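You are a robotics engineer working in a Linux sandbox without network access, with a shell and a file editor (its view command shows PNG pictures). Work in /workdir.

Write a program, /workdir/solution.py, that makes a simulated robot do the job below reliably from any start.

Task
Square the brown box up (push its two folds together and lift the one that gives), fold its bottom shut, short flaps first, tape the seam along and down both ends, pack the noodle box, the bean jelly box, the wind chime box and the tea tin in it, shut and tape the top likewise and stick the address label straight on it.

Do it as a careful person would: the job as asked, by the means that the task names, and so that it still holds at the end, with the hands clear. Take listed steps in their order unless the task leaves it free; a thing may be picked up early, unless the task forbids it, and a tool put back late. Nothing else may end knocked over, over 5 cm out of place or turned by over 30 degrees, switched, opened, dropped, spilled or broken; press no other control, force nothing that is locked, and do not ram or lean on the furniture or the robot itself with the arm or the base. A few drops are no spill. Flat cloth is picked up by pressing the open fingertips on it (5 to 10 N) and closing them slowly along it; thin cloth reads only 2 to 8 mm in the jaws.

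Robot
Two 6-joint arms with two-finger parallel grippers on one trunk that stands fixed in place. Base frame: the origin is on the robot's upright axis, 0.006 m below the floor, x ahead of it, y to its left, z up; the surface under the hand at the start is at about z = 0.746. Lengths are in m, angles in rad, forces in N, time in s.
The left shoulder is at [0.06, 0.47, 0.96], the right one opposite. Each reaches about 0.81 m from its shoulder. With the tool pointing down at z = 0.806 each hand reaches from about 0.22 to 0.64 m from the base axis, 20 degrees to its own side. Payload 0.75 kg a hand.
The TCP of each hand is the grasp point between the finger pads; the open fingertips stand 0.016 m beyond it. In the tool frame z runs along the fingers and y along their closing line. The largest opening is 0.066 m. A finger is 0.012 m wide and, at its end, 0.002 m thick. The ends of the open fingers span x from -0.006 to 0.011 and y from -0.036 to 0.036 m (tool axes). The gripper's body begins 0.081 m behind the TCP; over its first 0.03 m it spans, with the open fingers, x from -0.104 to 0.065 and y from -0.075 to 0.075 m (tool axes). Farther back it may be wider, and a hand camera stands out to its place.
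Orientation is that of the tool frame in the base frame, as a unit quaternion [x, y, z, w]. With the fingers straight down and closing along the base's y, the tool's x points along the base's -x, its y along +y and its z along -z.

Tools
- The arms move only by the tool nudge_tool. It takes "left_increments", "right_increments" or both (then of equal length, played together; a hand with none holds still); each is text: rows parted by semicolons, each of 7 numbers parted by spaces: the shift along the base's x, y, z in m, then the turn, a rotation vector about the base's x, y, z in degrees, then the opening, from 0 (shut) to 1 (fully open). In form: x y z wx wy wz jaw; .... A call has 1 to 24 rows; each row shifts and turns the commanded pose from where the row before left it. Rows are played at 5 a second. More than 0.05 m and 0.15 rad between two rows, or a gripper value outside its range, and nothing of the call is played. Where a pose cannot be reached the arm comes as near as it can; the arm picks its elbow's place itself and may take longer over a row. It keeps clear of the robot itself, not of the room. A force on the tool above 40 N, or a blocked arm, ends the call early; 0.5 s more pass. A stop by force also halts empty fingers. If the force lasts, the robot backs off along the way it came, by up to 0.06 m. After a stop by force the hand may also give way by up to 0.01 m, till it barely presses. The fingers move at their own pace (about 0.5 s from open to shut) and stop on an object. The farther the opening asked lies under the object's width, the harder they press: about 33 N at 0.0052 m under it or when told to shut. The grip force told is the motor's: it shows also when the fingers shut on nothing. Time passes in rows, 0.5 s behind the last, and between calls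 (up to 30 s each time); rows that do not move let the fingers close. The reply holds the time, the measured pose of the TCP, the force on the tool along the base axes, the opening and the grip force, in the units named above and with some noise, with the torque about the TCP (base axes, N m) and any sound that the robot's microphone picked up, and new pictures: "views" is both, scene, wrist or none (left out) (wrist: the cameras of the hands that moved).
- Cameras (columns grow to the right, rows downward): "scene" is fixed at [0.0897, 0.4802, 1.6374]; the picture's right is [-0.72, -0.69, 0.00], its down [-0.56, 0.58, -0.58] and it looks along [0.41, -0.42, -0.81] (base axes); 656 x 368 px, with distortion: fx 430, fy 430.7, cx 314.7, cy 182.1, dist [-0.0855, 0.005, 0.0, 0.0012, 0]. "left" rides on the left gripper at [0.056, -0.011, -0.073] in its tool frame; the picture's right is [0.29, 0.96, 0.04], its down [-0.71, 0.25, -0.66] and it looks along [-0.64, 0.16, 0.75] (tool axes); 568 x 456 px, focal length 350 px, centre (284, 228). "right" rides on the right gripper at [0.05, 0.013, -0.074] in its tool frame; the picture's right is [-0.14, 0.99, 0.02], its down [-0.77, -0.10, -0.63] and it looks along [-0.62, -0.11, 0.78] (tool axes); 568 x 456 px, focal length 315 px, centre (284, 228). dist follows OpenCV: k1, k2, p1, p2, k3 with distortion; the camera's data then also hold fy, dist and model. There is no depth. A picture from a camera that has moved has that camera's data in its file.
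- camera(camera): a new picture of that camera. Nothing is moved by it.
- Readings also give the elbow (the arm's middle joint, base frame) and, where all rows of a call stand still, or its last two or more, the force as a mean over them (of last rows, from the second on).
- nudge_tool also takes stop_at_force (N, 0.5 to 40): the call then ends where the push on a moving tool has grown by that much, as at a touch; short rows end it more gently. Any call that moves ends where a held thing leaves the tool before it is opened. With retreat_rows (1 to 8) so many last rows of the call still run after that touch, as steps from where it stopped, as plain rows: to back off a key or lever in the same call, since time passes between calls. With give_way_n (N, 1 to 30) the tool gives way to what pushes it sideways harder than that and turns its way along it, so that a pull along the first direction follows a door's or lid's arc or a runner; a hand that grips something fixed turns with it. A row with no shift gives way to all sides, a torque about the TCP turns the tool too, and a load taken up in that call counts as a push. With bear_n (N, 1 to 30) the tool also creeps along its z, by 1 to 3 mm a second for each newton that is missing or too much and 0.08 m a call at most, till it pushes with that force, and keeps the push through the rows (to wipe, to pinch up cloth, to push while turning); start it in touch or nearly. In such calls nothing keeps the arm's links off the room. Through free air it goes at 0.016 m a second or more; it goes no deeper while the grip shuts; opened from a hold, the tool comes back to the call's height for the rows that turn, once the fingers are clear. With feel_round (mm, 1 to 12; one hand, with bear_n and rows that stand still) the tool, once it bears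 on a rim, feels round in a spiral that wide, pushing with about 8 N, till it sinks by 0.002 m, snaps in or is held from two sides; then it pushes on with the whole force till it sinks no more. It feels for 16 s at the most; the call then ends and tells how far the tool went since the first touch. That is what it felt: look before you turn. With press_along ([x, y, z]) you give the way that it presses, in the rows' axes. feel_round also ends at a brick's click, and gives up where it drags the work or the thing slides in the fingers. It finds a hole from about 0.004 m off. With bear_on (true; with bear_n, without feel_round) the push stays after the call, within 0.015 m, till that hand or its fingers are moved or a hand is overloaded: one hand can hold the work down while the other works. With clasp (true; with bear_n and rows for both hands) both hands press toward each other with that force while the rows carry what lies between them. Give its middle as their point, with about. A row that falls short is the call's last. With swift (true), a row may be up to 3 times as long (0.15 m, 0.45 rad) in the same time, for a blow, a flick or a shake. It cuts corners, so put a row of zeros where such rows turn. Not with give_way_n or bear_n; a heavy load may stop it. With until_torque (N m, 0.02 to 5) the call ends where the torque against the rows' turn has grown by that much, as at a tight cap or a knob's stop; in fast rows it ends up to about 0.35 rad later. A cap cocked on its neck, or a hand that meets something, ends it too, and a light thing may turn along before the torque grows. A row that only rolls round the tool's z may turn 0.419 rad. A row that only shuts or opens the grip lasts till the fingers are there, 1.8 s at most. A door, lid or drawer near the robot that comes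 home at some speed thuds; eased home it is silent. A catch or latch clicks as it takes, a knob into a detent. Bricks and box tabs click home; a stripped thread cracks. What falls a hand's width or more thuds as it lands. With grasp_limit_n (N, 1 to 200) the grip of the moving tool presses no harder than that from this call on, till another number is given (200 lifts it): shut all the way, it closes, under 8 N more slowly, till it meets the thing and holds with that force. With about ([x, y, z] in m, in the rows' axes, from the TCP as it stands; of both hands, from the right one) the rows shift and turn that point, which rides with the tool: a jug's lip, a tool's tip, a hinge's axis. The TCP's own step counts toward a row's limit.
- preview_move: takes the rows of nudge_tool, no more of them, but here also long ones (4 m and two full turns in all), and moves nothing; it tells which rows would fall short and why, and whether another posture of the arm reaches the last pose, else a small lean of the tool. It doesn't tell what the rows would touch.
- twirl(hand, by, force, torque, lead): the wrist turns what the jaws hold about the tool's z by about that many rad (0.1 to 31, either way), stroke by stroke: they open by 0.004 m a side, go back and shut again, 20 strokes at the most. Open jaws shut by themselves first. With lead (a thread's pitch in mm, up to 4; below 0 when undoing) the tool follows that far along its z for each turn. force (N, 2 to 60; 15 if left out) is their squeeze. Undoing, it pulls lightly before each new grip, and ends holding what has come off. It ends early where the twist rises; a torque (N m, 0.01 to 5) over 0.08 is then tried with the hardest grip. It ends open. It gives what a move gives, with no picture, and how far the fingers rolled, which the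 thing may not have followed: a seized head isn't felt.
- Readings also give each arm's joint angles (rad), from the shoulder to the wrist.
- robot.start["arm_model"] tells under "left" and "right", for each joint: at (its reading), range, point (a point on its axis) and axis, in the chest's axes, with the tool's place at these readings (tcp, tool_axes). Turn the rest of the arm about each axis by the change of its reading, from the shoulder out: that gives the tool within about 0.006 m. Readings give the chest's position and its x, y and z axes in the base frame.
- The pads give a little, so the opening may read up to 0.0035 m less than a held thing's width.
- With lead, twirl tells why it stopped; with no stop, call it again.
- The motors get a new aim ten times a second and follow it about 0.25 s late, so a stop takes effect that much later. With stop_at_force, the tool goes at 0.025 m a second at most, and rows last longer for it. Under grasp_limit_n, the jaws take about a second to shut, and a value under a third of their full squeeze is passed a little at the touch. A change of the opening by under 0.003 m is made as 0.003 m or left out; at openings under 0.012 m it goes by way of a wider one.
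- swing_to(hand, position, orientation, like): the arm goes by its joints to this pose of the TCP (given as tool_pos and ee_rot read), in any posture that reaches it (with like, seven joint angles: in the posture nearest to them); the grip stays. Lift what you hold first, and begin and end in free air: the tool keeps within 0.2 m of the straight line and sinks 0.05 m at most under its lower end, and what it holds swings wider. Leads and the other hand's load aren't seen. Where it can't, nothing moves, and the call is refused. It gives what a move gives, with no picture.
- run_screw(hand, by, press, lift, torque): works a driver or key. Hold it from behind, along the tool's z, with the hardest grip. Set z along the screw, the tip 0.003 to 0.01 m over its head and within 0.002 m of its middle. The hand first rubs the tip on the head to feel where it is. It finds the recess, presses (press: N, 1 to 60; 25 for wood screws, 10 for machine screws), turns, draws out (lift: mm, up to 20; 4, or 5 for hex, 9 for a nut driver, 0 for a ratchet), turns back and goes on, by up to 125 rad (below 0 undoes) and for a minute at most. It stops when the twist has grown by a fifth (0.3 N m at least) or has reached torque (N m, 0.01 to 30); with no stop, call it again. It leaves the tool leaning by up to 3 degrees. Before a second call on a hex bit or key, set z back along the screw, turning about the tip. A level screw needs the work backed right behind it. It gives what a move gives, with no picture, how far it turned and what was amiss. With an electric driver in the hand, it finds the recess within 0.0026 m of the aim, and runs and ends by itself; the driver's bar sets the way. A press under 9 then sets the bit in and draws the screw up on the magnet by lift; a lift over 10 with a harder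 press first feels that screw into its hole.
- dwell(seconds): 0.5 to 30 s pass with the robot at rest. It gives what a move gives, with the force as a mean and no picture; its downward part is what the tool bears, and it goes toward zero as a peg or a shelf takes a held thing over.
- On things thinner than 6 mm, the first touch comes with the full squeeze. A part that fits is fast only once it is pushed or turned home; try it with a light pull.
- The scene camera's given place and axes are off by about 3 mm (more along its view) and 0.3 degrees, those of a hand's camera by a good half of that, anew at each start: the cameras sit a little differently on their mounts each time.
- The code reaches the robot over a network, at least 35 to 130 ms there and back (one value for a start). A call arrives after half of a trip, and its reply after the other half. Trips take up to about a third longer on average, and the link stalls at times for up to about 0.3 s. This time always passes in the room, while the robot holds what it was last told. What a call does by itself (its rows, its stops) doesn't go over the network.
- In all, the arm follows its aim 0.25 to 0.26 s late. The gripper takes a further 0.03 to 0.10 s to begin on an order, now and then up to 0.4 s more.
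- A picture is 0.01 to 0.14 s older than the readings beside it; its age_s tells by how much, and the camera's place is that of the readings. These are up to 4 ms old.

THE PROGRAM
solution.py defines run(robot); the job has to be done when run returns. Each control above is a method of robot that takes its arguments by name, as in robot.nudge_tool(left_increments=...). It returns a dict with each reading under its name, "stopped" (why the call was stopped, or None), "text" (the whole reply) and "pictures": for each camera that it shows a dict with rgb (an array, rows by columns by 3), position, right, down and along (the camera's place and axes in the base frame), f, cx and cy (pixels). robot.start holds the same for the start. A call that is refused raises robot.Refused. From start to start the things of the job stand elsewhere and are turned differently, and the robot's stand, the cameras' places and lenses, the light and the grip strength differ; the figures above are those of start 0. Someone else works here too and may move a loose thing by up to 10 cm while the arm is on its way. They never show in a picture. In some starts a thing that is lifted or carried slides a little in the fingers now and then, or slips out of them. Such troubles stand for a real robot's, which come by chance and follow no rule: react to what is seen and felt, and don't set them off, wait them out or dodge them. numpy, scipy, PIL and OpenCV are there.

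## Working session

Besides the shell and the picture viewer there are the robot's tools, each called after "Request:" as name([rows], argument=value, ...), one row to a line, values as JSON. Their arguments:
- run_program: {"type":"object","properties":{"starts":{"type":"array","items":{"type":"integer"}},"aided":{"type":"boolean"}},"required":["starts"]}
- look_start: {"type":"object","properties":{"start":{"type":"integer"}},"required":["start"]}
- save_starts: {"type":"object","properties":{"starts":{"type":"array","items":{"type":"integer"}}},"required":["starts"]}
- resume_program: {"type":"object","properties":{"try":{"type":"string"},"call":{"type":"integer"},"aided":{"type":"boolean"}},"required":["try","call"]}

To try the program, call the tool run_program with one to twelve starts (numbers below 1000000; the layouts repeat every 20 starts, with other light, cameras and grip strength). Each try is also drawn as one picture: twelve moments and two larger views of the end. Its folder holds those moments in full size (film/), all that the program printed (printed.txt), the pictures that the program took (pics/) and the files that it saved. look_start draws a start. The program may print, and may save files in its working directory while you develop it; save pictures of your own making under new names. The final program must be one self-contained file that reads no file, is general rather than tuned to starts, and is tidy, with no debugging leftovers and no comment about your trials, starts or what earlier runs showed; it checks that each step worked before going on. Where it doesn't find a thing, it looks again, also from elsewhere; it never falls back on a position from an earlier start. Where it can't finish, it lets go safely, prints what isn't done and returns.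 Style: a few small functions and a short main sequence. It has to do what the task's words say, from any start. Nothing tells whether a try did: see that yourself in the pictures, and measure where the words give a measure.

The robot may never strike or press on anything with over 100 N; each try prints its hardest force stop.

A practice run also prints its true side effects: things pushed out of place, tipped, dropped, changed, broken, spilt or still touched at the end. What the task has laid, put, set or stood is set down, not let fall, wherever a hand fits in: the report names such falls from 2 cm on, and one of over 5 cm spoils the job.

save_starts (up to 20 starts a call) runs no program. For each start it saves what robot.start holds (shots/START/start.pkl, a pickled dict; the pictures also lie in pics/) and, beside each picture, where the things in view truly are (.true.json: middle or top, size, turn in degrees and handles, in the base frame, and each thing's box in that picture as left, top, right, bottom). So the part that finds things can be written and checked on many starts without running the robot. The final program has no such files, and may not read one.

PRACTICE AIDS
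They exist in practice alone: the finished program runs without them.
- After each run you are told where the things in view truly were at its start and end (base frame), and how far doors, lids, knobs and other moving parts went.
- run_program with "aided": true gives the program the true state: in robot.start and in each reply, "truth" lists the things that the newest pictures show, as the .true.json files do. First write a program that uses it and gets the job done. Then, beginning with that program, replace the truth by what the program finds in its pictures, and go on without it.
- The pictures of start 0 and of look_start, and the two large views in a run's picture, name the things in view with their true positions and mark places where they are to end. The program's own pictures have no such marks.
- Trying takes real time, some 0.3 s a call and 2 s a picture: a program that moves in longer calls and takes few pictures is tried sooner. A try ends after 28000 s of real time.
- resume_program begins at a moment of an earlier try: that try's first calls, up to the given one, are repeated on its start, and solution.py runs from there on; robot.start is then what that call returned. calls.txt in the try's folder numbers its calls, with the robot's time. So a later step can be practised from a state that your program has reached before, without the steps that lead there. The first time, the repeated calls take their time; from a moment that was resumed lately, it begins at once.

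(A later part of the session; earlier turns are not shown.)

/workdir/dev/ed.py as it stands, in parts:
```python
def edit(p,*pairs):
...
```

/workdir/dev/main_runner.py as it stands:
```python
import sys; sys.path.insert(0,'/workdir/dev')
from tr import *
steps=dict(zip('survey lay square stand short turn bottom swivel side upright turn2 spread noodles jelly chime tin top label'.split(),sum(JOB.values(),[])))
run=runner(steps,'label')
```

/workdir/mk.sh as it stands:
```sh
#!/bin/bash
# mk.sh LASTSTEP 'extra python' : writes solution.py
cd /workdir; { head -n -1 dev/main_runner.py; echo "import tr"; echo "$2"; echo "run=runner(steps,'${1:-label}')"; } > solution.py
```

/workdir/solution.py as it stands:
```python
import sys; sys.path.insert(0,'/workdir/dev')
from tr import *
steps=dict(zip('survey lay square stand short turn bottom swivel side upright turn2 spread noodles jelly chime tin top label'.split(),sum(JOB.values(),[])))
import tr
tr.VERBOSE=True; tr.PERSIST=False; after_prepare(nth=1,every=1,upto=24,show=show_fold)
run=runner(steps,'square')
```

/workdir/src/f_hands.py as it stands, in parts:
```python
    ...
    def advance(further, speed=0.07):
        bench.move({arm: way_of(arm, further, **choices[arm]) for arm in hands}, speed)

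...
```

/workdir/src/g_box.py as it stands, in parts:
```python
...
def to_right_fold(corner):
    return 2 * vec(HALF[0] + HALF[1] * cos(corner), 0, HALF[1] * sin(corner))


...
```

```bash
cd /workdir && cat dev/tr.py | head -120; cat dev/ed.py; cat logs.sh st.sh tl.sh
```

```text
"""Wraps the program's functions so that they log against the truth."""
import sys,time; sys.path.insert(0,'/workdir/dev')
import lab; from lab import *
TRUE={'noodle box':('noodle box',90,180),'bean jelly box':('bean jelly box',90,180),'wind chime box':('wind chime box',0,90),'tea tin':('tea tin',0,1e-3),'tape gun':('red tape gun',0,360),'address label':('address label',0,360)}
def wrapm(owner,name):
    def deco(f):
        old=getattr(owner,name); setattr(owner,name,lambda *a,**k:f(old,*a,**k))
    return deco
def off(b,t):
    n,dy,per=TRUE[t.kind.name]; tr=b.robot.truth.get(n)
    return f"{n.split()[-2]} {np.r_[(t.T[:2,3]-tr['centre'][:2])*1e3,wrap(yaw_of(t.T)-tr['yaw']-dy,per)].round().astype(int)}" if tr else n
def short(c): return ' '.join(f"{k[:4]}={v:.3g}" if np.isscalar(v) else '' for k,v in (c or {}).items())
LAST={}
lab.print=lambda *a,**k: print(*a,**k) if k else log('  >',*[np.round(x,4) if isinstance(x,(float,np.ndarray)) else x for x in a])
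@wrapm(lab,'fit')
def _(old,views,blocks_of,guess,doubt,colour,hidden,*a,**k):
    r=old(views,blocks_of,guess,doubt,colour,hidden,*a,**k); LAST.setdefault('fits',[]).append((r,views,blocks_of(r.values),hidden)); return r
def keep(b,tag):
    F=LAST.pop('fits',[])
    if F: r,views,blocks,hidden=max(F,key=lambda f:f[0].share); dump((r,[strip(v) for v in views],blocks,b),'fit_%03d_%s.pkl'%(b.robot.n,tag))
    return [int(f[0].share*100) for f in F]
def strip(v):
    w=View.__new__(View); w.__dict__={k:x for k,x in v.__dict__.items() if k not in('rgb','tint','lightness')}; return w
@wrapm(Bench,'locate')
def _(old,b,kind,views,near=None):
    LAST.pop('fits',0); t,s=old(b,kind,views,near); log('  locate',off(b,t),'%.2f'%s,'near' if near else '')
    if near or s<.6: keep(b,kind.name.split()[-2])
    return t,s
@wrapm(Bench,'calibrate')
def _(old,b,views):
    r=old(b,views); from data import true_flatbox
    if b.robot.truth: log('  cal',((r.values[:4]-true_flatbox(b.robot.truth))*(1e3,1e3,1e3,1)).round(1),'%.2f'%r.share)
    dump(([strip(v) for v in views],b,b.robot.truth),'scan.pkl'); keep(b,'cal'); return r
@wrapm(Bench,'find_box')
def _(old,b,*a,**k):
    LAST.pop('fits',0); before=b.box
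    try: return old(b,*a,**k)
    finally:
        s=f"  box {keep(b,'box')} moved {((b.box.T-before.T)[:2,3]*1e3).round()} {wrap(yaw_of(b.box.T)-yaw_of(before.T)):.0f} c={b.box.corner:.0f} {b.box.upper.round().astype(int)}"
        if b.robot.truth:
            T,c=true_box(b.robot); s+=f" err {((b.box.T-T)[:3,3]*1e3).round()} {wrap(yaw_of(b.box.T)-yaw_of(T),180):.1f} "+flaps_txt(b.robot.truth)
        log(s)
def flaps_txt(T):
    g=lambda n:'%.0f'%T[n]['now'] if n in T else '?'
    return 'c='+g('brown box left wall')+''.join(f" {e[0]}["+' '.join(g(f'brown box {w} {e} flap') for w in('right','back','left','front'))+']' for e in('bottom','top'))
@wrapm(Motion,'call')
def _(old,m,control,arms=(),**k):
    try: return old(m,control,arms,**k)
    except Trouble as e: log('  !',m.robot.n,str(e)[:150]); raise
PERSIST=True
def logged(step,b):
    try: step(b)
    except Trouble as e: log('RETRY',b.robot.n,repr(e)[:100],'>'.join(f'{x.name}:{x.lineno}' for x in traceback.extract_tb(e.__traceback__) if '/src/' in x.filename)); raise
@wrapm(lab,'tape_seam')
def _(old,b):
    save(b,'shut2' if b.box.lower.min()>45 else 'shut1'); old(b)
@wrapm(lab,'overbend')
def _(old,b,*a):
    save(b,'pushed'); return old(b,*a)
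def runner(steps,last=None):
    @guard
    def run(robot):
        if robot.start['clock']<.01:
            spy=Spy(robot); spy.truth={t['name']:t for t in robot.start.get('truth',[])}; b=Bench(spy); todo=list(steps)
        else:
            b,name=load(robot); name=dict(pushed='lay',long='shut1',see='bottom',flip='turn2').get(name,name)
            if name in('shut1','shut2'):
                lab.tape_seam(b); name='bottom' if name=='shut1' else 'top'; save(b,name)
                if name==last: return
            todo=list(steps)[list(steps).index(name)+1:]
        for name in todo:
            persist(b,partial(logged,steps[name])) if PERSIST else steps[name](b)
            save(b,name)
            if name=='label': withdraw(b)
            if name==last: break
    return run
@wrapm(Bench,'reach')
def _(old,b,arm,plan):
    if plan.cost>float(os.environ.get('MIN',.7)) or VERBOSE and plan.cost and plan.way and len(plan.way)>1: log(f'  plan {arm.name} {plan.cost:.2f}',short(plan.choice),why(b,arm,plan))
    return old(b,arm,plan)
VERBOSE=False
def why(b,arm,plan):
    if plan.q is None or not plan.way or plan.cost<.3: return ''
    Q=list(itertools.accumulate(plan.way[1:], lambda near, T: arm.ik(T, near), initial=plan.q)); k=int(np.argmax([arm.strain(q) for q in Q]))
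    G=[clearance(arm.hand_points(T,plan.opening),b.room()+[k for k in b.loose() if min(k.gaps(np.array([apply(W,TIP[:3,3]) for W in plan.way])))>0]) for T in plan.way]
    C=[clearance(apply(T,(lambda p:p[p[:,2]<-.03])(hand_skin(round(plan.opening,3)))),b.carton()) for T in plan.way]
    return f"(card {min(C)*1e3:.0f}@{np.argmin(C)} strain {arm.strain(Q[k]):.2f}@{k}/{len(Q)} d={norm(arm.links(Q[k])[1]-arm.shoulder):.3f} q={Q[k].round(1)}; gap {min(G)*1e3:.0f}@{np.argmin(G)})"
@wrapm(Bench,'refine')
def _(old,b,thing,views,*a):
    if a: LAST.pop('fits',0)
    t,s=old(b,thing,views,*a)
    if a: log('  close',off(b,t),'z%.0f'%((t.T[2,3]-b.robot.truth.get(TRUE[t.kind.name][0],{}).get('foot_top_z',[0])[0])*1e3),keep(b,'close'),'change',((t.T-thing.T)[:2,3]*1e3).round(1))
    return t,s
@wrapm(lab,'slide_gun')
def _(old,b,points):
    T=b.things[GUN].T; log('  slide gun'); old(b,points); log('  by',(b.things[GUN].T-T)[:2,3])
@wrapm(lab,'set_aside')
def _(old,b,k,*r):
    log('  aside' if r else '  bring',k.name[:9],b.things[k].T[:2,3].round(2)); old(b,k,*r); log('  to',b.things[k].T[:2,3].round(2))
@wrapm(lab,'check_gun')
def _(old,b,**k):
    LAST.pop('fits',0)
    try: old(b,**k)
    finally:
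        if 'fits' in LAST:
            r=max((f[0] for f in LAST['fits']),key=lambda r:r.share); log('  hold',keep(b,'hold'),(r.values*([1e3]*3+[57.3]*3)).round(1))
TRACE={}   # every, cams, upto: split slow moves and log after each part
def tipof(a,T=BASE): return (apply(inv(T)@a.at,TIP[:3,3])*1e3).round().astype(int)
@wrapm(Motion,'move')
def _(old,m,ways,speed=.1):
    n=len(next(iter(ways.values())))
    if not TRACE or speed>=.1: return old(m,ways,speed)
    k=TRACE.get('every',1)
    for i in range(0,n,k):
        old(m,{a:w[i:i+k] for a,w in ways.items()},speed); r=m.call('dwell',seconds=.5)
        T,c=true_box(m.robot,TRACE.get('cams',('scene',)))
        if 'show' in TRACE: log(f'   {min(i+k,n)}/{n} #{m.robot.n}',TRACE['show'](m,T,c,r))
        else: log(f'   {min(i+k,n)}/{n} #{m.robot.n}',flaps_txt(m.robot.truth),T[:3,3].round(3),'%.0f'%yaw_of(T),T[2,:3].round(2),*[f"{a.name[0]}{err(a).round().astype(int)}{np.round(r[a.name+'_contact_force']).astype(int)}" for a in ways])
        TRACE['upto']=TRACE.get('upto',99)-1
        if TRACE['upto']<=0: raise Trouble('trace over')
def edit(p,*pairs):
    import glob; p=p if '/' in p else glob.glob('/workdir/src/'+p+'*.py')[0]
    s=open(p).read()
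    for a,b in zip(pairs[::2],pairs[1::2]):
        if isinstance(a,tuple): i=s.index(a[0]); j=s.index(a[1],i) if a[1] else len(s); s=s[:i]+b+s[j:]; continue
        assert s.count(a)==1,(s.count(a),a)
        s=s.replace(a,b)
    open(p,'w').write(s)
#!/bin/bash
# logs of the newest run (all starts)
cd /workdir; N=${1:-$(ls runs | tail -1 | cut -c1-3)}; for d in runs/${N}_*; do echo "== $(basename $d)"; cat $d/log.txt; done
#!/bin/bash
# status of each start in a run
cd /workdir; N=${1:-$(ls runs | tail -1 | cut -c1-3)}
for d in $(ls -dv runs/${N}_*); do echo "== $(basename $d) $(grep CKPT $d/log.txt | tail -1 | cut -d' ' -f2,4,5) $(grep -o 'heard.*' $d/log.txt | grep -o '[a-z]*' | grep -v 'heard\|rip' | sort | uniq -c | tr -s ' \n' ' ') !$(grep -c '^  !' $d/log.txt)"
grep -v '^  # \|^  > \[' $d/log.txt | grep -m${M:-2} -B${T:-2} '^RETRY\|^FAIL' | tr -s ' ' | sed 's/a move was cut short: //; s/(the readings are from after the stop)//; s/\[ /[/g' | cut -c1-${W:-230}; grep ^FAIL $d/log.txt | cut -c1-100; done
./logs.sh $1 | tr -s ' ' | sed 's/\[ /[/g' | awk '/# [0-9]* heard/{sub(/.*heard: /,""); h=h" "$0; next} {print $0 (h?" <"h">":""); h=""}' | cut -c1-${W:-170}
```

```bash
cd /workdir && sed -n 120,200p dev/tr.py; cd dev && python3 - <<'E'
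from ed import edit
edit('g','(*[-0.005] * 4, 0.01, 0.01))','(0, 0, 0, 0, 0.012, 0.012))',
'advance([Each((0, 0, 0.011, -0.003), (0, 0, 0.011, -0.016))], 0.025)','advance([Each((0, 0, 0.011, -0.008), (0, 0, 0.011, -0.016))], 0.025)')
E
cd ..; cat solution.py | tail -3
```

```text
        if TRACE['upto']<=0: raise Trouble('trace over')
def show_tape(m,T,c,r):
    T=T@turn(X,180*(T[2,2]<0)); R=m.right; t=m.robot.truth['red tape gun']; H=R.at@inv(grasp(hold_on(Thing(GUN,BASE,GUN.size),180),0)); v=np.subtract(t['centre'],t['handles'][0])@H[:3,:3]
    tw=np.degrees(np.arctan2(v[1],v[0]))-9.5; dr=np.degrees(v[2]/.095); G=pose(t['centre'],H[:3,:3])@turn(Y,-dr)@turn(Z,tw); P=apply(inv(T)@G,ROLLER.T[:3,3]-(0,0,.029))
    M=apply(inv(m.box.T)@R.at@R.held.T,ROLLER.T[:3,3]); sl=apply(inv(H),apply(G,GUN.hold(0)-(0,0,.029))+(m.box.T-T)[:3,3])-GUN.hold(0)
    I=lambda v:np.round(np.multiply(v,1e3)).astype(int)
    return f"rol {I(P-(0,0,TOP))} mod {I(M-P)} slid {I(sl)} tw {tw:.0f} dr {dr:.0f} tilt {t['tilt']} w {R.width*1e3:.1f} tq {np.dot(r['right_torque'],R.at[:3,2]):.2f} box {I((T-m.box.T)[:2,3])}"
class Done(Exception): pass
def until_prepared(f):
    def step(b):
        old=lab.prepare
        def new(*a,**k): old(*a,**k); raise Done
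        lab.prepare=new
        try: f(b)
        except Done: pass
        finally: lab.prepare=old
    return step
def show_fold(m,T,c,r):
    I=lambda v:np.round(np.multiply(v,1e3),1); z=m.robot.truth['noodle box']['foot_top_z'][0]; F=apply(T,[s*vec(.115+.08*cos(c),.08*sin(c),0) for s in(-1,1)]); G=turn(Z,-yaw_of(T))[:3,:3]
    return f"c={c:.1f} fold {F[0,:2].round(3)} z {I(F[:,2]-z)} tips-fold "+' '.join(f"{I(G@(apply(a.at,(-.002,0,.016))-f))} e{err(a).round()}" for a,f in zip(m.arms,F))+f" F {[round(r[a.name+'_contact_force'][1]) for a in m.arms]} tilt {T[2,2]:.2f}"
Motion.heard=[]; Bench.gun_place=None; Arm.busy=False; Arm.held=None
@wrapm(lab,'label_error')
def _(old,b,place,slope):
    LAST.pop('fits',0); E=BASE
    try: E=old(b,place,slope); return E
    finally:
        s=f"  label {keep(b,'label')} {(E[:2,3]*1e3).round()} {yaw_of(E):.1f}"
        if b.robot.truth:
            T,c=true_box(b.robot); T=T@turn(X,180*(T[2,2]<0)); t=b.robot.truth['address label']
            s+=f" true {(apply(inv(T@LABEL_PLACE),t['centre'])*1e3).round()} {wrap(t['yaw']-yaw_of(T@LABEL_PLACE)):.1f} tilt {t['tilt']} {t['foot_top_z']}"
        log(s)
def after_prepare(nth=1,**opts):
    old=lab.prepare; n=[0]
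    def new(*a,**k):
        TRACE.clear(); r=old(*a,**k); n[0]+=1
        if n[0]>=nth: TRACE.update(opts)
        return r
    lab.prepare=new
import tr
tr.VERBOSE=True; tr.PERSIST=False; after_prepare(nth=1,every=1,upto=24,show=show_fold)
run=runner(steps,'square')
```

Request:
resume_program(try="129_start10", call=64, aided=true)

```text
start 10: the program ran to its end; ended at 433 s after 267 calls; force stops 0; side effects: none; picture: runs/133_start10/film.png
truly, at the start (base frame, m): brown box middle [0.423, -0.005, 0.751], turned -84.0 degrees; noodle box middle [0.492, 0.222, 0.766], turned -108.0 degrees; brown box inside top [0.379, -0.01, 0.833], turned -84.0 degrees; bean jelly box middle [0.552, 0.315, 0.765], turned 160.0 degrees; wind chime box middle [0.426, 0.322, 0.777], turned 64.0 degrees; tea tin middle [0.332, -0.329, 0.785], turned -91.0 degrees; address label middle [0.654, 0.238, 0.825], turned -100.0 degrees; brown box back bottom flap middle [0.348, -0.173, 0.761], turned to 0.0 degrees (shut 90.0, open 0.0); brown box front bottom flap middle [0.332, -0.014, 0.751], turned to 0.0 degrees (shut 90.0, open 0.0); brown box left bottom flap middle [0.332, 0.021, 0.758], turned to 0.0 degrees (shut 90.0, open 0.0); brown box back wall middle [0.439, -0.164, 0.761], turned to 178.0 degrees (shut 90.0, open 0.0); brown box left wall middle [0.419, 0.03, 0.758], turned to 2.0 degrees (shut 90.0, open 0.0); brown box back top flap middle [0.53, -0.155, 0.761], turned to 0.0 degrees (shut 90.0, open 0.0); brown box front top flap middle [0.514, 0.004, 0.751], turned to 0.0 degrees (shut 90.0, open 0.0); brown box left top flap middle [0.506, 0.039, 0.758], turned to 0.0 degrees (shut 90.0, open 0.0); label feeder middle [0.679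, 0.234, 0.787], turned -100.0 degrees
truly, at the end (base frame, m): brown box middle [0.426, -0.035, 0.751], turned -84.0 degrees; noodle box middle [0.492, 0.222, 0.766], turned -108.0 degrees; brown box inside top [0.382, -0.04, 0.833], turned -84.0 degrees; bean jelly box middle [0.552, 0.315, 0.765], turned 160.0 degrees; wind chime box middle [0.426, 0.322, 0.777], turned 64.0 degrees; tea tin middle [0.333, -0.344, 0.785], turned -94.0 degrees; address label middle [0.654, 0.238, 0.825], turned -100.0 degrees; brown box back bottom flap middle [0.351, -0.203, 0.77], turned to 0.5 degrees (shut 90.0, open 0.0); brown box left bottom flap middle [0.336, -0.009, 0.763], turned to 0.1 degrees (shut 90.0, open 0.0); brown box left wall middle [0.423, 0.0, 0.763], turned to 5.3 degrees (shut 90.0, open 0.0); brown box front bottom flap middle [0.335, -0.044, 0.752], turned to 0.2 degrees (shut 90.0, open 0.0); brown box back wall middle [0.442, -0.194, 0.77], turned to 174.7 degrees (shut 90.0, open 0.0); brown box right wall middle [0.445, -0.229, 0.759], turned to 5.3 degrees (shut 90.0, open 0.0); brown box left top flap middle [0.51, 0.009, 0.763], turned to 0.1 degrees (shut 90.0, open 0.0); brown box right top flap middle [0.532, -0.221, 0.759], turned to -0.1 degrees (shut 90.0, open 0.0); brown box back top flap middle [0.533, -0.185, 0.77], turned to 0.5 degrees (shut 90.0, open 0.0)
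truly, parts that move: brown box back bottom flap turns from 90 (shut) to 0 (open) degrees: 0 at the start, 0 to 0.5 on the way, 0.5 at the end; brown box front bottom flap turns from 90 (shut) to 0 (open) degrees: 0 at the start, 0 to 0.5 on the way, 0.2 at the end; brown box left bottom flap turns from 90 (shut) to 0 (open) degrees: 0 at the start, -0.2 to 0.1 on the way, 0.1 at the end; brown box back wall turns from 90 (shut) to 0 (open) degrees: 178 at the start, 156 to 178 on the way, 174.7 at the end; brown box left wall turns from 90 (shut) to 0 (open) degrees: 2 at the start, 2 to 24 on the way, 5.3 at the end; brown box back top flap turns from 90 (shut) to 0 (open) degrees: 0 at the start, 0 to 0.5 on the way, 0.5 at the end; brown box front top flap turns from 90 (shut) to 0 (open) degrees: 0 at the start, 0 to 0.5 on the way, 0.2 at the end; brown box left top flap turns from 90 (shut) to 0 (open) degrees: 0 at the start, -0.2 to 0.1 on the way, 0.1 at the end
```

```bash
cd /workdir && W=200 ./tl.sh
```

```text
== 133_start10
 plan left 0.05 open=0.04 alon=0 firs=15 back=0 
 plan right 0.08 open=0.04 alon=0 firs=0 back=0 
 1/2 #69 c=2.0 fold [0.411 0.109] z [3. 9.1] tips-fold [-10.6 1.4 112.6] e[-0. 1. -2.] [11.2 4. 113.4] e[0. -1. -1.] F [12, -7] tilt 0.00
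 2/2 #72 c=2.0 fold [0.411 0.109] z [3. 9.1] tips-fold [-8.6 1.1 34.6] e[-0. -1. -1.] [10.9 3. 36.4] e[-1. -0. 1.] F [-3, 1] tilt 0.00
 1/1 #75 c=2.0 fold [0.411 0.109] z [3. 9.1] tips-fold [-7.4 1.6 0.8] e[0. -2. 10.] [10. 4.8 -8.7] e[1. 1. 8.] F [11, -2] tilt 0.00
 1/2 #78 c=2.0 fold [0.411 0.109] z [3. 9.1] tips-fold [-8.3 0.2 0.5] e[-1. -1. 2.] [11.3 1.5 -4.5] e[-2. -1. -2.] F [3, 1] tilt 0.00
 2/2 #81 c=2.0 fold [0.413 0.108] z [3.4 9.4] tips-fold [2. -0.1 1.4] e[4. 7. 1.] [0.2 2.3 -1.1] e[4. -13. 0.] F [16, -17] tilt -0.00
 1/2 #84 c=2.0 fold [0.413 0.107] z [3.2 38.6] tips-fold [1.7 0.3 1.2] e[5. 8. -1.] [-0.8 2.4 -1.2] e[5. -15. -3.] F [18, -12] tilt 0.00
 2/2 #87 c=2.0 fold [0.412 0.096] z [3. 9.] tips-fold [0.7 -2.9 3.5] e[1. -2. 0.] [-35.1 -3.5 51.6] e[1. 0. 1.] F [-11, 2] tilt 0.00
 1/1 #90 c=2.0 fold [0.413 0.093] z [3. 9.] tips-fold [0.8 -7.6 3.4] e[1. -0. -2.] [-46.7 -6.8 54.6] e[-1. 0. -2.] F [4, 0] tilt 0.00
 > gives 12 0.0426 [np.float64(0.003), np.float64(0.002)]
 1/3 #93 c=2.0 fold [0.413 0.093] z [3. 9.] tips-fold [-20. 0.1 1.3] e[-1. -6. 3.] [-7.5 1.7 30.8] e[-0. -1. -0.] F [8, -7] tilt 0.00
 2/3 #96 c=2.0 fold [0.413 0.093] z [3. 9.] tips-fold [-23.4 -0.5 33.5] e[-1. -3. -0.] [-4.8 -0.1 30.8] e[-2. -1. -3.] F [1, 1] tilt 0.00
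 3/3 #99 c=2.0 fold [0.413 0.093] z [3. 9.] tips-fold [-23.3 -0.4 110.9] e[-1. -3. -2.] [-4.2 1.8 112.4] e[0. -2. -0.] F [-1, 0] tilt 0.00
 box [94] moved [3. -16.] 0 c=2 [0 0 0 0] err [3. 0. 3.] 0.3 c=2 b[-0 0 -0 0] t[-0 0 -0 0]
 plan left 0.02 open=0.04 alon=0 firs=15 back=0 
 plan right 0.57 open=0.04 alon=0.015 firs=0 back=0 (card 30@0 strain 0.14@17/18 d=0.510 q=[0.4 0.2 1.3 0.3 1.5 -1.2]; gap 6@2)
 1/2 #113 c=2.0 fold [0.413 0.093] z [3. 9.] tips-fold [-9.3 1. 113.9] e[-0. -1. -0.] [9.9 18.4 113.1] e[-1. 0. 0.] F [6, -6] tilt -0.00
 2/2 #116 c=2.0 fold [0.413 0.093] z [3. 9.] tips-fold [-8.8 2.1 34. ] e[1. -1. -1.] [10.6 19. 34.3] e[-0. -0. 0.] F [-3, 0] tilt -0.00
 1/1 #119 c=2.0 fold [0.413 0.093] z [3. 9.] tips-fold [-9.2 3. 0.5] e[2. -0. 9.] [11. 20.6 -8.9] e[1. -1. 9.] F [4, -3] tilt -0.00
 1/2 #122 c=2.0 fold [0.413 0.093] z [3. 9.] tips-fold [-9.2 3.3 1.4] e[2. -0. 4.] [11.3 18.5 -5.8] e[-0. -1. -1.] F [-9, 5] tilt -0.00
 2/2 #125 c=2.0 fold [0.414 0.093] z [3.2 10.4] tips-fold [1.2 -0.8 0.7] e[3. 8. -0.] [0.8 18.4 -4.3] e[4. -14. 1.] F [25, -16] tilt 0.00
 1/2 #128 c=2.0 fold [0.415 0.092] z [3.2 40.4] tips-fold [1.5 -0.1 1.2] e[5. 9. -1.] [0.9 19. -3.6] e[4. -17. -3.] F [14, -13] tilt 0.00
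 2/2 #131 c=2.0 fold [0.416 0.091] z [4.5 62.6] tips-fold [1.6 -0.6 1.3] e[6. 8. -0.] [-2.6 17.1 -5.9] e[8. -17. -2.] F [3, -11] tilt 0.00
 1/1 #134 c=2.0 fold [0.416 0.091] z [5. 67.] tips-fold [2. -1. 0.8] e[9. 13. -3.] [-2.7 18. -6. ] e[10. -25. -3.] F [10, -19] tilt 0.00
 > gives 12 0.0066 [np.float64(0.016), np.float64(0.028)]
 1/1 #137 c=2.0 fold [0.416 0.091] z [4.6 68. ] tips-fold [2. -1. 1.1] e[12. 19. -6.] [-2.2 18. -6.3] e[14. -32. -3.] F [19, -23] tilt 0.00
 > gives 16 0.0062 [np.float64(0.023), np.float64(0.036)]
 1/1 #140 c=2.0 fold [0.416 0.091] z [4.9 68. ] tips-fold [1.7 -0.8 0.9] e[15. 24. -9.] [-2.3 16.6 -6.6] e[17. -40. -3.] F [23, -30] tilt 0.00
 > gives 20 0.006 [np.float64(0.029), np.float64(0.043)]
 1/1 #143 c=2.1 fold [0.416 0.091] z [4.7 67.9] tips-fold [2. 0.4 1.4] e[18. 27. -10.] [-2.2 16.5 -6.5] e[20. -47. -4.] F [26, -33] tilt 0.00
 > gives 24 0.0064 [np.float64(0.033), np.float64(0.051)]
 1/3 #146 c=2.0 fold [0.412 0.094] z [3. 9.] tips-fold [-2. 2.2 1.6] e[0. -7. 4.] [9.9 18.8 28.9] e[-0. -1. -2.] F [8, -6] tilt 0.00
 2/3 #149 c=2.0 fold [0.412 0.094] z [3. 9.] tips-fold [-6.1 2.3 32.4] e[0. -3. -1.] [12.3 18.6 28.9] e[-0. -1. -2.] F [2, 3] tilt 0.00
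 3/3 #152 c=2.0 fold [0.412 0.094] z [3. 9.] tips-fold [-8.2 2.6 110.5] e[0. -1. -2.] [12.9 19.1 107.7] e[0. -2. -3.] F [3, 0] tilt 0.00
 box [94] moved [-1. 1.] 0 c=2 [0 0 0 0] err [2. 0. 3.] 0.4 c=2 b[-0 0 -0 0] t[0 0 -0 0]
 plan left 0.01 open=0.04 alon=0 firs=15 back=0 
 plan right 0.32 open=0.04 alon=0.015 firs=0 back=0 (card 30@0 strain 0.14@17/18 d=0.510 q=[0.4 0.2 1.3 0.3 1.5 -1.2]; gap 9@2)
 1/2 #166 c=2.0 fold [0.412 0.094] z [3.1 8.9] tips-fold [-9.5 0.5 110.8] e[-0. -1. -3.] [10.9 19.1 115.7] e[0. -1. -1.] F [11, -6] tilt -0.00
 2/2 #169 c=2.0 fold [0.413 0.094] z [3.1 9. ] tips-fold [-9. 2.9 33.3] e[2. -1. -2.] [12.6 18.4 36.7] e[-0. -3. -1.] F [-4, 1] tilt 0.00
 1/1 #172 c=2.0 fold [0.413 0.094] z [3.1 9. ] tips-fold [-8.4 2.7 0.8] e[2. -1. 10.] [12.3 20.2 -8.6] e[1. -2. 6.] F [3, -1] tilt 0.00
 1/2 #175 c=2.0 fold [0.413 0.094] z [3.1 9. ] tips-fold [-8. 2.6 1.3] e[2. -2. 3.] [13.2 17.2 -5.1] e[-1. -3. -5.] F [-2, -2] tilt 0.00
 2/2 #178 c=2.0 fold [0.412 0.093] z [2.8 9.7] tips-fold [1. -0.3 1.7] e[3. 8. 0.] [0.2 17.7 -2.2] e[4. -14. -2.] F [27, -15] tilt -0.00
 1/2 #181 c=2.0 fold [0.414 0.092] z [3. 39.] tips-fold [2.1 -0.6 1.5] e[5. 7. -1.] [-0.8 17.6 -1.2] e[5. -17. -3.] F [14, -11] tilt 0.00
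 2/2 #184 c=2.0 fold [0.415 0.081] z [3.1 8.9] tips-fold [0.4 -5.9 4.1] e[1. -3. 1.] [-36.7 19.1 50.7] e[1. -0. 0.] F [-12, 2] tilt -0.00
 1/1 #187 c=2.0 fold [0.416 0.079] z [3.1 9. ] tips-fold [4.2 -10. 6.8] e[1. -4. 0.] [-48.5 13.9 54. ] e[-1. 0. -2.] F [-5, 0] tilt 0.00
 > gives 12 0.049 [np.float64(0.004), np.float64(0.002)]
 1/3 #190 c=2.0 fold [0.416 0.079] z [3.1 9. ] tips-fold [-16.7 -2.8 0.9] e[-1. -9. 3.] [-8. 23.4 28.6] e[-0. -1. -2.] F [8, -6] tilt 0.00
 2/3 #193 c=2.0 fold [0.416 0.079] z [3.1 9. ] tips-fold [-20.6 -2.8 34.3] e[-1. -5. 0.] [-5.6 24. 34.8] e[0. -1. -1.] F [-1, 2] tilt 0.00
 3/3 #196 c=2.0 fold [0.416 0.079] z [3.1 9. ] tips-fold [-23.1 -3.2 111.2] e[-2. -3. -2.] [-4.1 22.9 112.9] e[-1. -2. -2.] F [2, 0] tilt 0.00
 box [93] moved [0. -16.] -1 c=2 [0 0 0 0] err [3. 0. 3.] 0.4 c=2 b[-0 0 -0 0] t[-0 0 -0 0]
 slide gun
 locate tape [4 3 0] 0.70 near
 plan right 0.35 open=0.04 spin=190 pitc=-10 roll=-12 alon=0 (card 30@0 strain 0.54@2/5 d=0.443 q=[0.1 0.3 1.7 0. 1. 2.9]; gap 30@0)
 close tape [4 3 1] z2 [42] change [-0.1 -0. ]
 by [0.09 0.005]
 plan left 0.05 open=0.04 alon=0 firs=15 back=0 
 plan right 0.06 open=0.04 alon=0 firs=8 back=0 
 1/2 #230 c=2.0 fold [0.416 0.078] z [3.1 9. ] tips-fold [-7.9 -0.5 111.9] e[-1. -2. -2.] [10.6 3.7 107.8] e[-1. -1. -3.] F [13, -1] tilt -0.00
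 2/2 #233 c=2.0 fold [0.416 0.078] z [3.1 8.9] tips-fold [-6.3 -0.1 35. ] e[-1. -4. -0.] [11.4 5.8 31.3] e[1. -1. -1.] F [-3, 0] tilt -0.00
 1/1 #236 c=2.0 fold [0.416 0.078] z [3.1 8.9] tips-fold [-6.4 -0. 0.5] e[-1. -4. 9.] [9.1 6.9 -6.4] e[2. 1. 14.] F [6, -4] tilt -0.00
 1/2 #239 c=2.0 fold [0.416 0.078] z [3.1 8.9] tips-fold [-6.8 -0.2 1.3] e[-1. -3. 4.] [9. 4.7 -6.6] e[0. 1. -1.] F [-10, 2] tilt -0.00
 2/2 #242 c=2.0 fold [0.417 0.077] z [3.2 9.7] tips-fold [1.7 -2.4 1.1] e[3. 7. 0.] [0.1 4.7 -4.9] e[5. -12. 1.] F [25, -13] tilt 0.01
 1/2 #245 c=2.0 fold [0.418 0.076] z [3.1 42.9] tips-fold [1.4 -2. 1.6] e[5. 7. -1.] [-0.9 3.9 -5.2] e[5. -15. -3.] F [23, -12] tilt -0.00
 2/2 #248 c=2.0 fold [0.419 0.077] z [4.5 62.5] tips-fold [2.1 -2.8 1.3] e[5. 8. -0.] [-2.8 3.9 -5.7] e[6. -16. -3.] F [2, -12] tilt 0.00
 1/1 #251 c=2.1 fold [0.419 0.077] z [4.9 69. ] tips-fold [2.1 -2.4 1.4] e[9. 14. -3.] [-3.1 4.2 -6.3] e[8. -23. -3.] F [18, -18] tilt -0.01
 > gives 12 0.006 [np.float64(0.017), np.float64(0.024)]
 1/1 #254 c=2.1 fold [0.419 0.077] z [4.9 69.7] tips-fold [2.1 -1.9 1.2] e[13. 19. -6.] [-2.7 3.8 -6.4] e[11. -29. -2.] F [21, -25] tilt 0.00
 > gives 16 0.0056 [np.float64(0.024), np.float64(0.032)]
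 1/1 #257 c=2.1 fold [0.419 0.077] z [4.9 69.7] tips-fold [2.1 -1.9 1.2] e[16. 25. -9.] [-2.7 3.5 -6.4] e[14. -36. -2.] F [23, -31] tilt 0.00
 > gives 20 0.0056 [np.float64(0.031), np.float64(0.039)]
 1/1 #260 c=2.1 fold [0.419 0.077] z [4.9 69.6] tips-fold [1.8 -1.9 1.2] e[18. 28. -11.] [-2.9 3.6 -6.3] e[17. -42. -2.] F [25, -34] tilt 0.00
 > gives 24 0.0056 [np.float64(0.035), np.float64(0.046)]
 1/3 #263 c=2.0 fold [0.416 0.079] z [3.1 8.9] tips-fold [-2.5 -1.3 1.1] e[-1. -7. 3.] [9.5 6.6 31.2] e[2. -1. -0.] F [7, -5] tilt 0.00
 2/3 #266 c=2.0 fold [0.416 0.079] z [3.1 8.9] tips-fold [-8. 1. 32.9] e[0. -1. -1.] [11.5 6.6 29.2] e[2. -1. -1.] F [-2, 1] tilt -0.00
 3/3 #269 c=2.0 fold [0.416 0.079] z [3.1 8.9] tips-fold [-10.3 -0.3 110.5] e[-1. 1. -2.] [13.6 4.9 106.6] e[1. -3. -3.] F [2, 0] tilt -0.00
 box [93] moved [0. 1.] -0 c=2 [0 0 0 0] err [3. 0. 3.] 0.2 c=2 b[-0 0 0 0] t[-0 0 0 0]
 plan left 0.01 open=0.04 alon=0 firs=15 back=0 
 plan right 0.02 open=0.04 alon=0 firs=15 back=0 
 1/2 #283 c=2.0 fold [0.416 0.079] z [3.1 8.9] tips-fold [-8.3 0.2 111.4] e[-2. -2. -3.] [11.6 3.4 115.8] e[0. -2. -0.] F [11, -2] tilt 0.00
 2/2 #286 c=2.0 fold [0.416 0.079] z [3.1 8.9] tips-fold [-8.2 1.6 36.5] e[-0. -2. 1.] [12.1 4.9 36.4] e[2. -2. -1.] F [-4, 2] tilt 0.00
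 1/1 #289 c=2.0 fold [0.416 0.079] z [3.1 8.9] tips-fold [-9.7 3.1 0.7] e[1. -0. 10.] [12.6 5.3 -5.8] e[2. -3. 9.] F [3, -5] tilt 0.00
 1/2 #292 c=2.0 fold [0.416 0.079] z [3.1 8.9] tips-fold [-10.1 2.9 1.2] e[1. -0. 3.] [12.7 5.1 -1.1] e[2. -3. -0.] F [-9, 2] tilt 0.00
 2/2 #295 c=2.1 fold [0.419 0.078] z [3. 9.] tips-fold [1. -1.4 1.6] e[5. 7. 0.] [-1.3 2.3 0.3] e[6. -12. 0.] F [21, -11] tilt 0.00
 1/2 #298 c=10.7 fold [0.419 0.077] z [3.4 37.6] tips-fold [1.1 -1.7 0.9] e[5. 8. -1.] [-1.6 -0.7 0.6] e[4. -13. -2.] F [14, -10] tilt 0.00
 2/2 #301 c=20.1 fold [0.419 0.078] z [5.1 57.2] tips-fold [1.7 -2.1 1.2] e[5. 8. -0.] [-1.8 0.5 1. ] e[5. -12. -1.] F [0, -6] tilt -0.00
 1/1 #304 c=22.8 fold [0.419 0.077] z [4.6 64.4] tips-fold [1.5 -1.7 1.8] e[8. 13. -3.] [-2.3 -1.1 0.5] e[7. -18. -0.] F [8, -14] tilt -0.00
 > gives 12 0.0103 [np.float64(0.016), np.float64(0.019)]
 1/1 #307 c=23.9 fold [0.419 0.076] z [5.3 66.8] tips-fold [1. -1.7 0.1] e[12. 19. -7.] [-2.5 1.5 0.3] e[12. -23. 2.] F [13, -21] tilt -0.00
 > gives 16 0.0104 [np.float64(0.023), np.float64(0.026)]
 1/1 #310 c=23.9 fold [0.419 0.076] z [5.3 66.8] tips-fold [0.8 -1.6 -0. ] e[15. 25. -10.] [-2.5 1.5 0.3] e[15. -30. 2.] F [22, -26] tilt -0.00
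 > gives 20 0.0102 [np.float64(0.031), np.float64(0.033)]
 1/1 #313 c=24.0 fold [0.419 0.076] z [5.1 67.2] tips-fold [0.8 -1.4 0.2] e[18. 28. -12.] [-2.5 1.4 0.8] e[18. -36. 2.] F [18, -30] tilt -0.00
 > gives 24 0.0103 [np.float64(0.035), np.float64(0.04)]
 1/3 #316 c=5.3 fold [0.415 0.079] z [3.3 18.2] tips-fold [-3.6 0.5 1.2] e[-2. -6. 3.] [9.2 4.1 25.2] e[3. -1. 3.] F [6, -3] tilt -0.00
 2/3 #319 c=5.3 fold [0.415 0.079] z [3.4 18.2] tips-fold [-9.9 2.9 32.5] e[-0. -0. -1.] [12.1 2.4 25.2] e[1. -2. -1.] F [0, 0] tilt -0.00
 3/3 #322 c=5.3 fold [0.415 0.079] z [3.5 18.1] tips-fold [-10.7 2.1 109.7] e[-1. 0. -3.] [13.1 1.4 101.7] e[0. -3. -3.] F [1, 0] tilt -0.00
 box [92] moved [-0. 1.] 0 c=5 [0 0 0 0] err [2. 1. 3.] 0.1 c=5 b[-0 0 0 0] t[-0 0 0 0]
FAIL Trouble('the box does not open') square_up:114
```

```bash
cd /workdir/dev && python3 - <<'E'
from ed import edit
edit('g',('        leans, ups = ((first_lean','        across = to_right_fold(flat + rise)'),
'''        leans, ups = ((first_lean, 14, 14, 30, 15), (aim_up, *[0.012] * 4)) if arm is bench.right else \\
            ((21, 21, 25, 35, 45), (0, 0, 0, 0.012, 0.012))
        lean, higher = (np.interp(rise, (0, 8, 17, 35, 80), values) for values in (leans, ups))
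''',
'first_length - 0.011','first_length - 0.006',
'(8, 7), (15, 8)]','(8, 8)]','range(12, 25, 4)','(10, 16, 22)')
E
cd ..; ./mk.sh square 'tr.VERBOSE=True; tr.PERSIST=False; after_prepare(nth=1,every=1,upto=40,show=show_fold)'
```

```text
(no output)
```

Request:
resume_program(try="129_start10", call=64, aided=true)

```text
start 10: the program ran to its end; ended at 471 s after 324 calls; force stops 0; side effects: none; picture: runs/134_start10/film.png
truly, at the start (base frame, m): brown box middle [0.423, -0.005, 0.751], turned -84.0 degrees; noodle box middle [0.492, 0.222, 0.766], turned -108.0 degrees; brown box inside top [0.379, -0.01, 0.833], turned -84.0 degrees; bean jelly box middle [0.552, 0.315, 0.765], turned 160.0 degrees; wind chime box middle [0.426, 0.322, 0.777], turned 64.0 degrees; tea tin middle [0.332, -0.329, 0.785], turned -91.0 degrees; address label middle [0.654, 0.238, 0.825], turned -100.0 degrees; brown box back bottom flap middle [0.348, -0.173, 0.761], turned to 0.0 degrees (shut 90.0, open 0.0); brown box front bottom flap middle [0.332, -0.014, 0.751], turned to 0.0 degrees (shut 90.0, open 0.0); brown box left bottom flap middle [0.332, 0.021, 0.758], turned to 0.0 degrees (shut 90.0, open 0.0); brown box back wall middle [0.439, -0.164, 0.761], turned to 178.0 degrees (shut 90.0, open 0.0); brown box left wall middle [0.419, 0.03, 0.758], turned to 2.0 degrees (shut 90.0, open 0.0); brown box back top flap middle [0.53, -0.155, 0.761], turned to 0.0 degrees (shut 90.0, open 0.0); brown box front top flap middle [0.514, 0.004, 0.751], turned to 0.0 degrees (shut 90.0, open 0.0); brown box left top flap middle [0.506, 0.039, 0.758], turned to 0.0 degrees (shut 90.0, open 0.0); label feeder middle [0.679, 0.234, 0.787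], turned -100.0 degrees
truly, at the end (base frame, m): brown box middle [0.44, -0.077, 0.751], turned -88.0 degrees; noodle box middle [0.493, 0.227, 0.766], turned -105.0 degrees; bean jelly box middle [0.552, 0.315, 0.765], turned 160.0 degrees; wind chime box middle [0.426, 0.322, 0.777], turned 64.0 degrees; tea tin middle [0.332, -0.329, 0.785], turned -91.0 degrees; address label middle [0.654, 0.238, 0.825], turned -100.0 degrees; brown box back bottom flap middle [0.349, -0.086, 0.915], turned to 0.4 degrees (shut 90.0, open 0.0); brown box right bottom flap middle [0.357, -0.2, 0.833], turned to 0.1 degrees (shut 90.0, open 0.0); brown box left bottom flap middle [0.348, 0.033, 0.833], turned to 0.1 degrees (shut 90.0, open 0.0); brown box back wall middle [0.44, -0.083, 0.915], turned to 92.2 degrees (shut 90.0, open 0.0); brown box right wall middle [0.445, -0.197, 0.833], turned to 87.8 degrees (shut 90.0, open 0.0); brown box left wall middle [0.436, 0.037, 0.833], turned to 87.8 degrees (shut 90.0, open 0.0); brown box back top flap middle [0.531, -0.079, 0.915], turned to 0.4 degrees (shut 90.0, open 0.0); brown box right top flap middle [0.532, -0.193, 0.833], turned to 0.0 degrees (shut 90.0, open 0.0); brown box left top flap middle [0.523, 0.04, 0.833], turned to 0.4 degrees (shut 90.0, open 0.0); red tape gun middle [0.447, -0.401, 0.779], turned 8.0 degrees
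truly, parts that move: brown box back bottom flap turns from 90 (shut) to 0 (open) degrees: 0 at the start, 0 to 0.4 on the way, 0.4 at the end; brown box front bottom flap turns from 90 (shut) to 0 (open) degrees: 0 at the start, -0.1 to 0 on the way, 0 at the end; brown box left bottom flap turns from 90 (shut) to 0 (open) degrees: 0 at the start, 0 to 0.2 on the way, 0.1 at the end; brown box back wall turns from 90 (shut) to 0 (open) degrees: 178 at the start, 45 to 178 on the way, 92.2 at the end; brown box left wall turns from 90 (shut) to 0 (open) degrees: 2 at the start, 2 to 135 on the way, 87.8 at the end; brown box back top flap turns from 90 (shut) to 0 (open) degrees: 0 at the start, 0 to 0.4 on the way, 0.4 at the end; brown box front top flap turns from 90 (shut) to 0 (open) degrees: 0 at the start, -0.1 to 0.1 on the way, 0 at the end; brown box left top flap turns from 90 (shut) to 0 (open) degrees: 0 at the start, 0 to 0.5 on the way, 0.4 at the end
```

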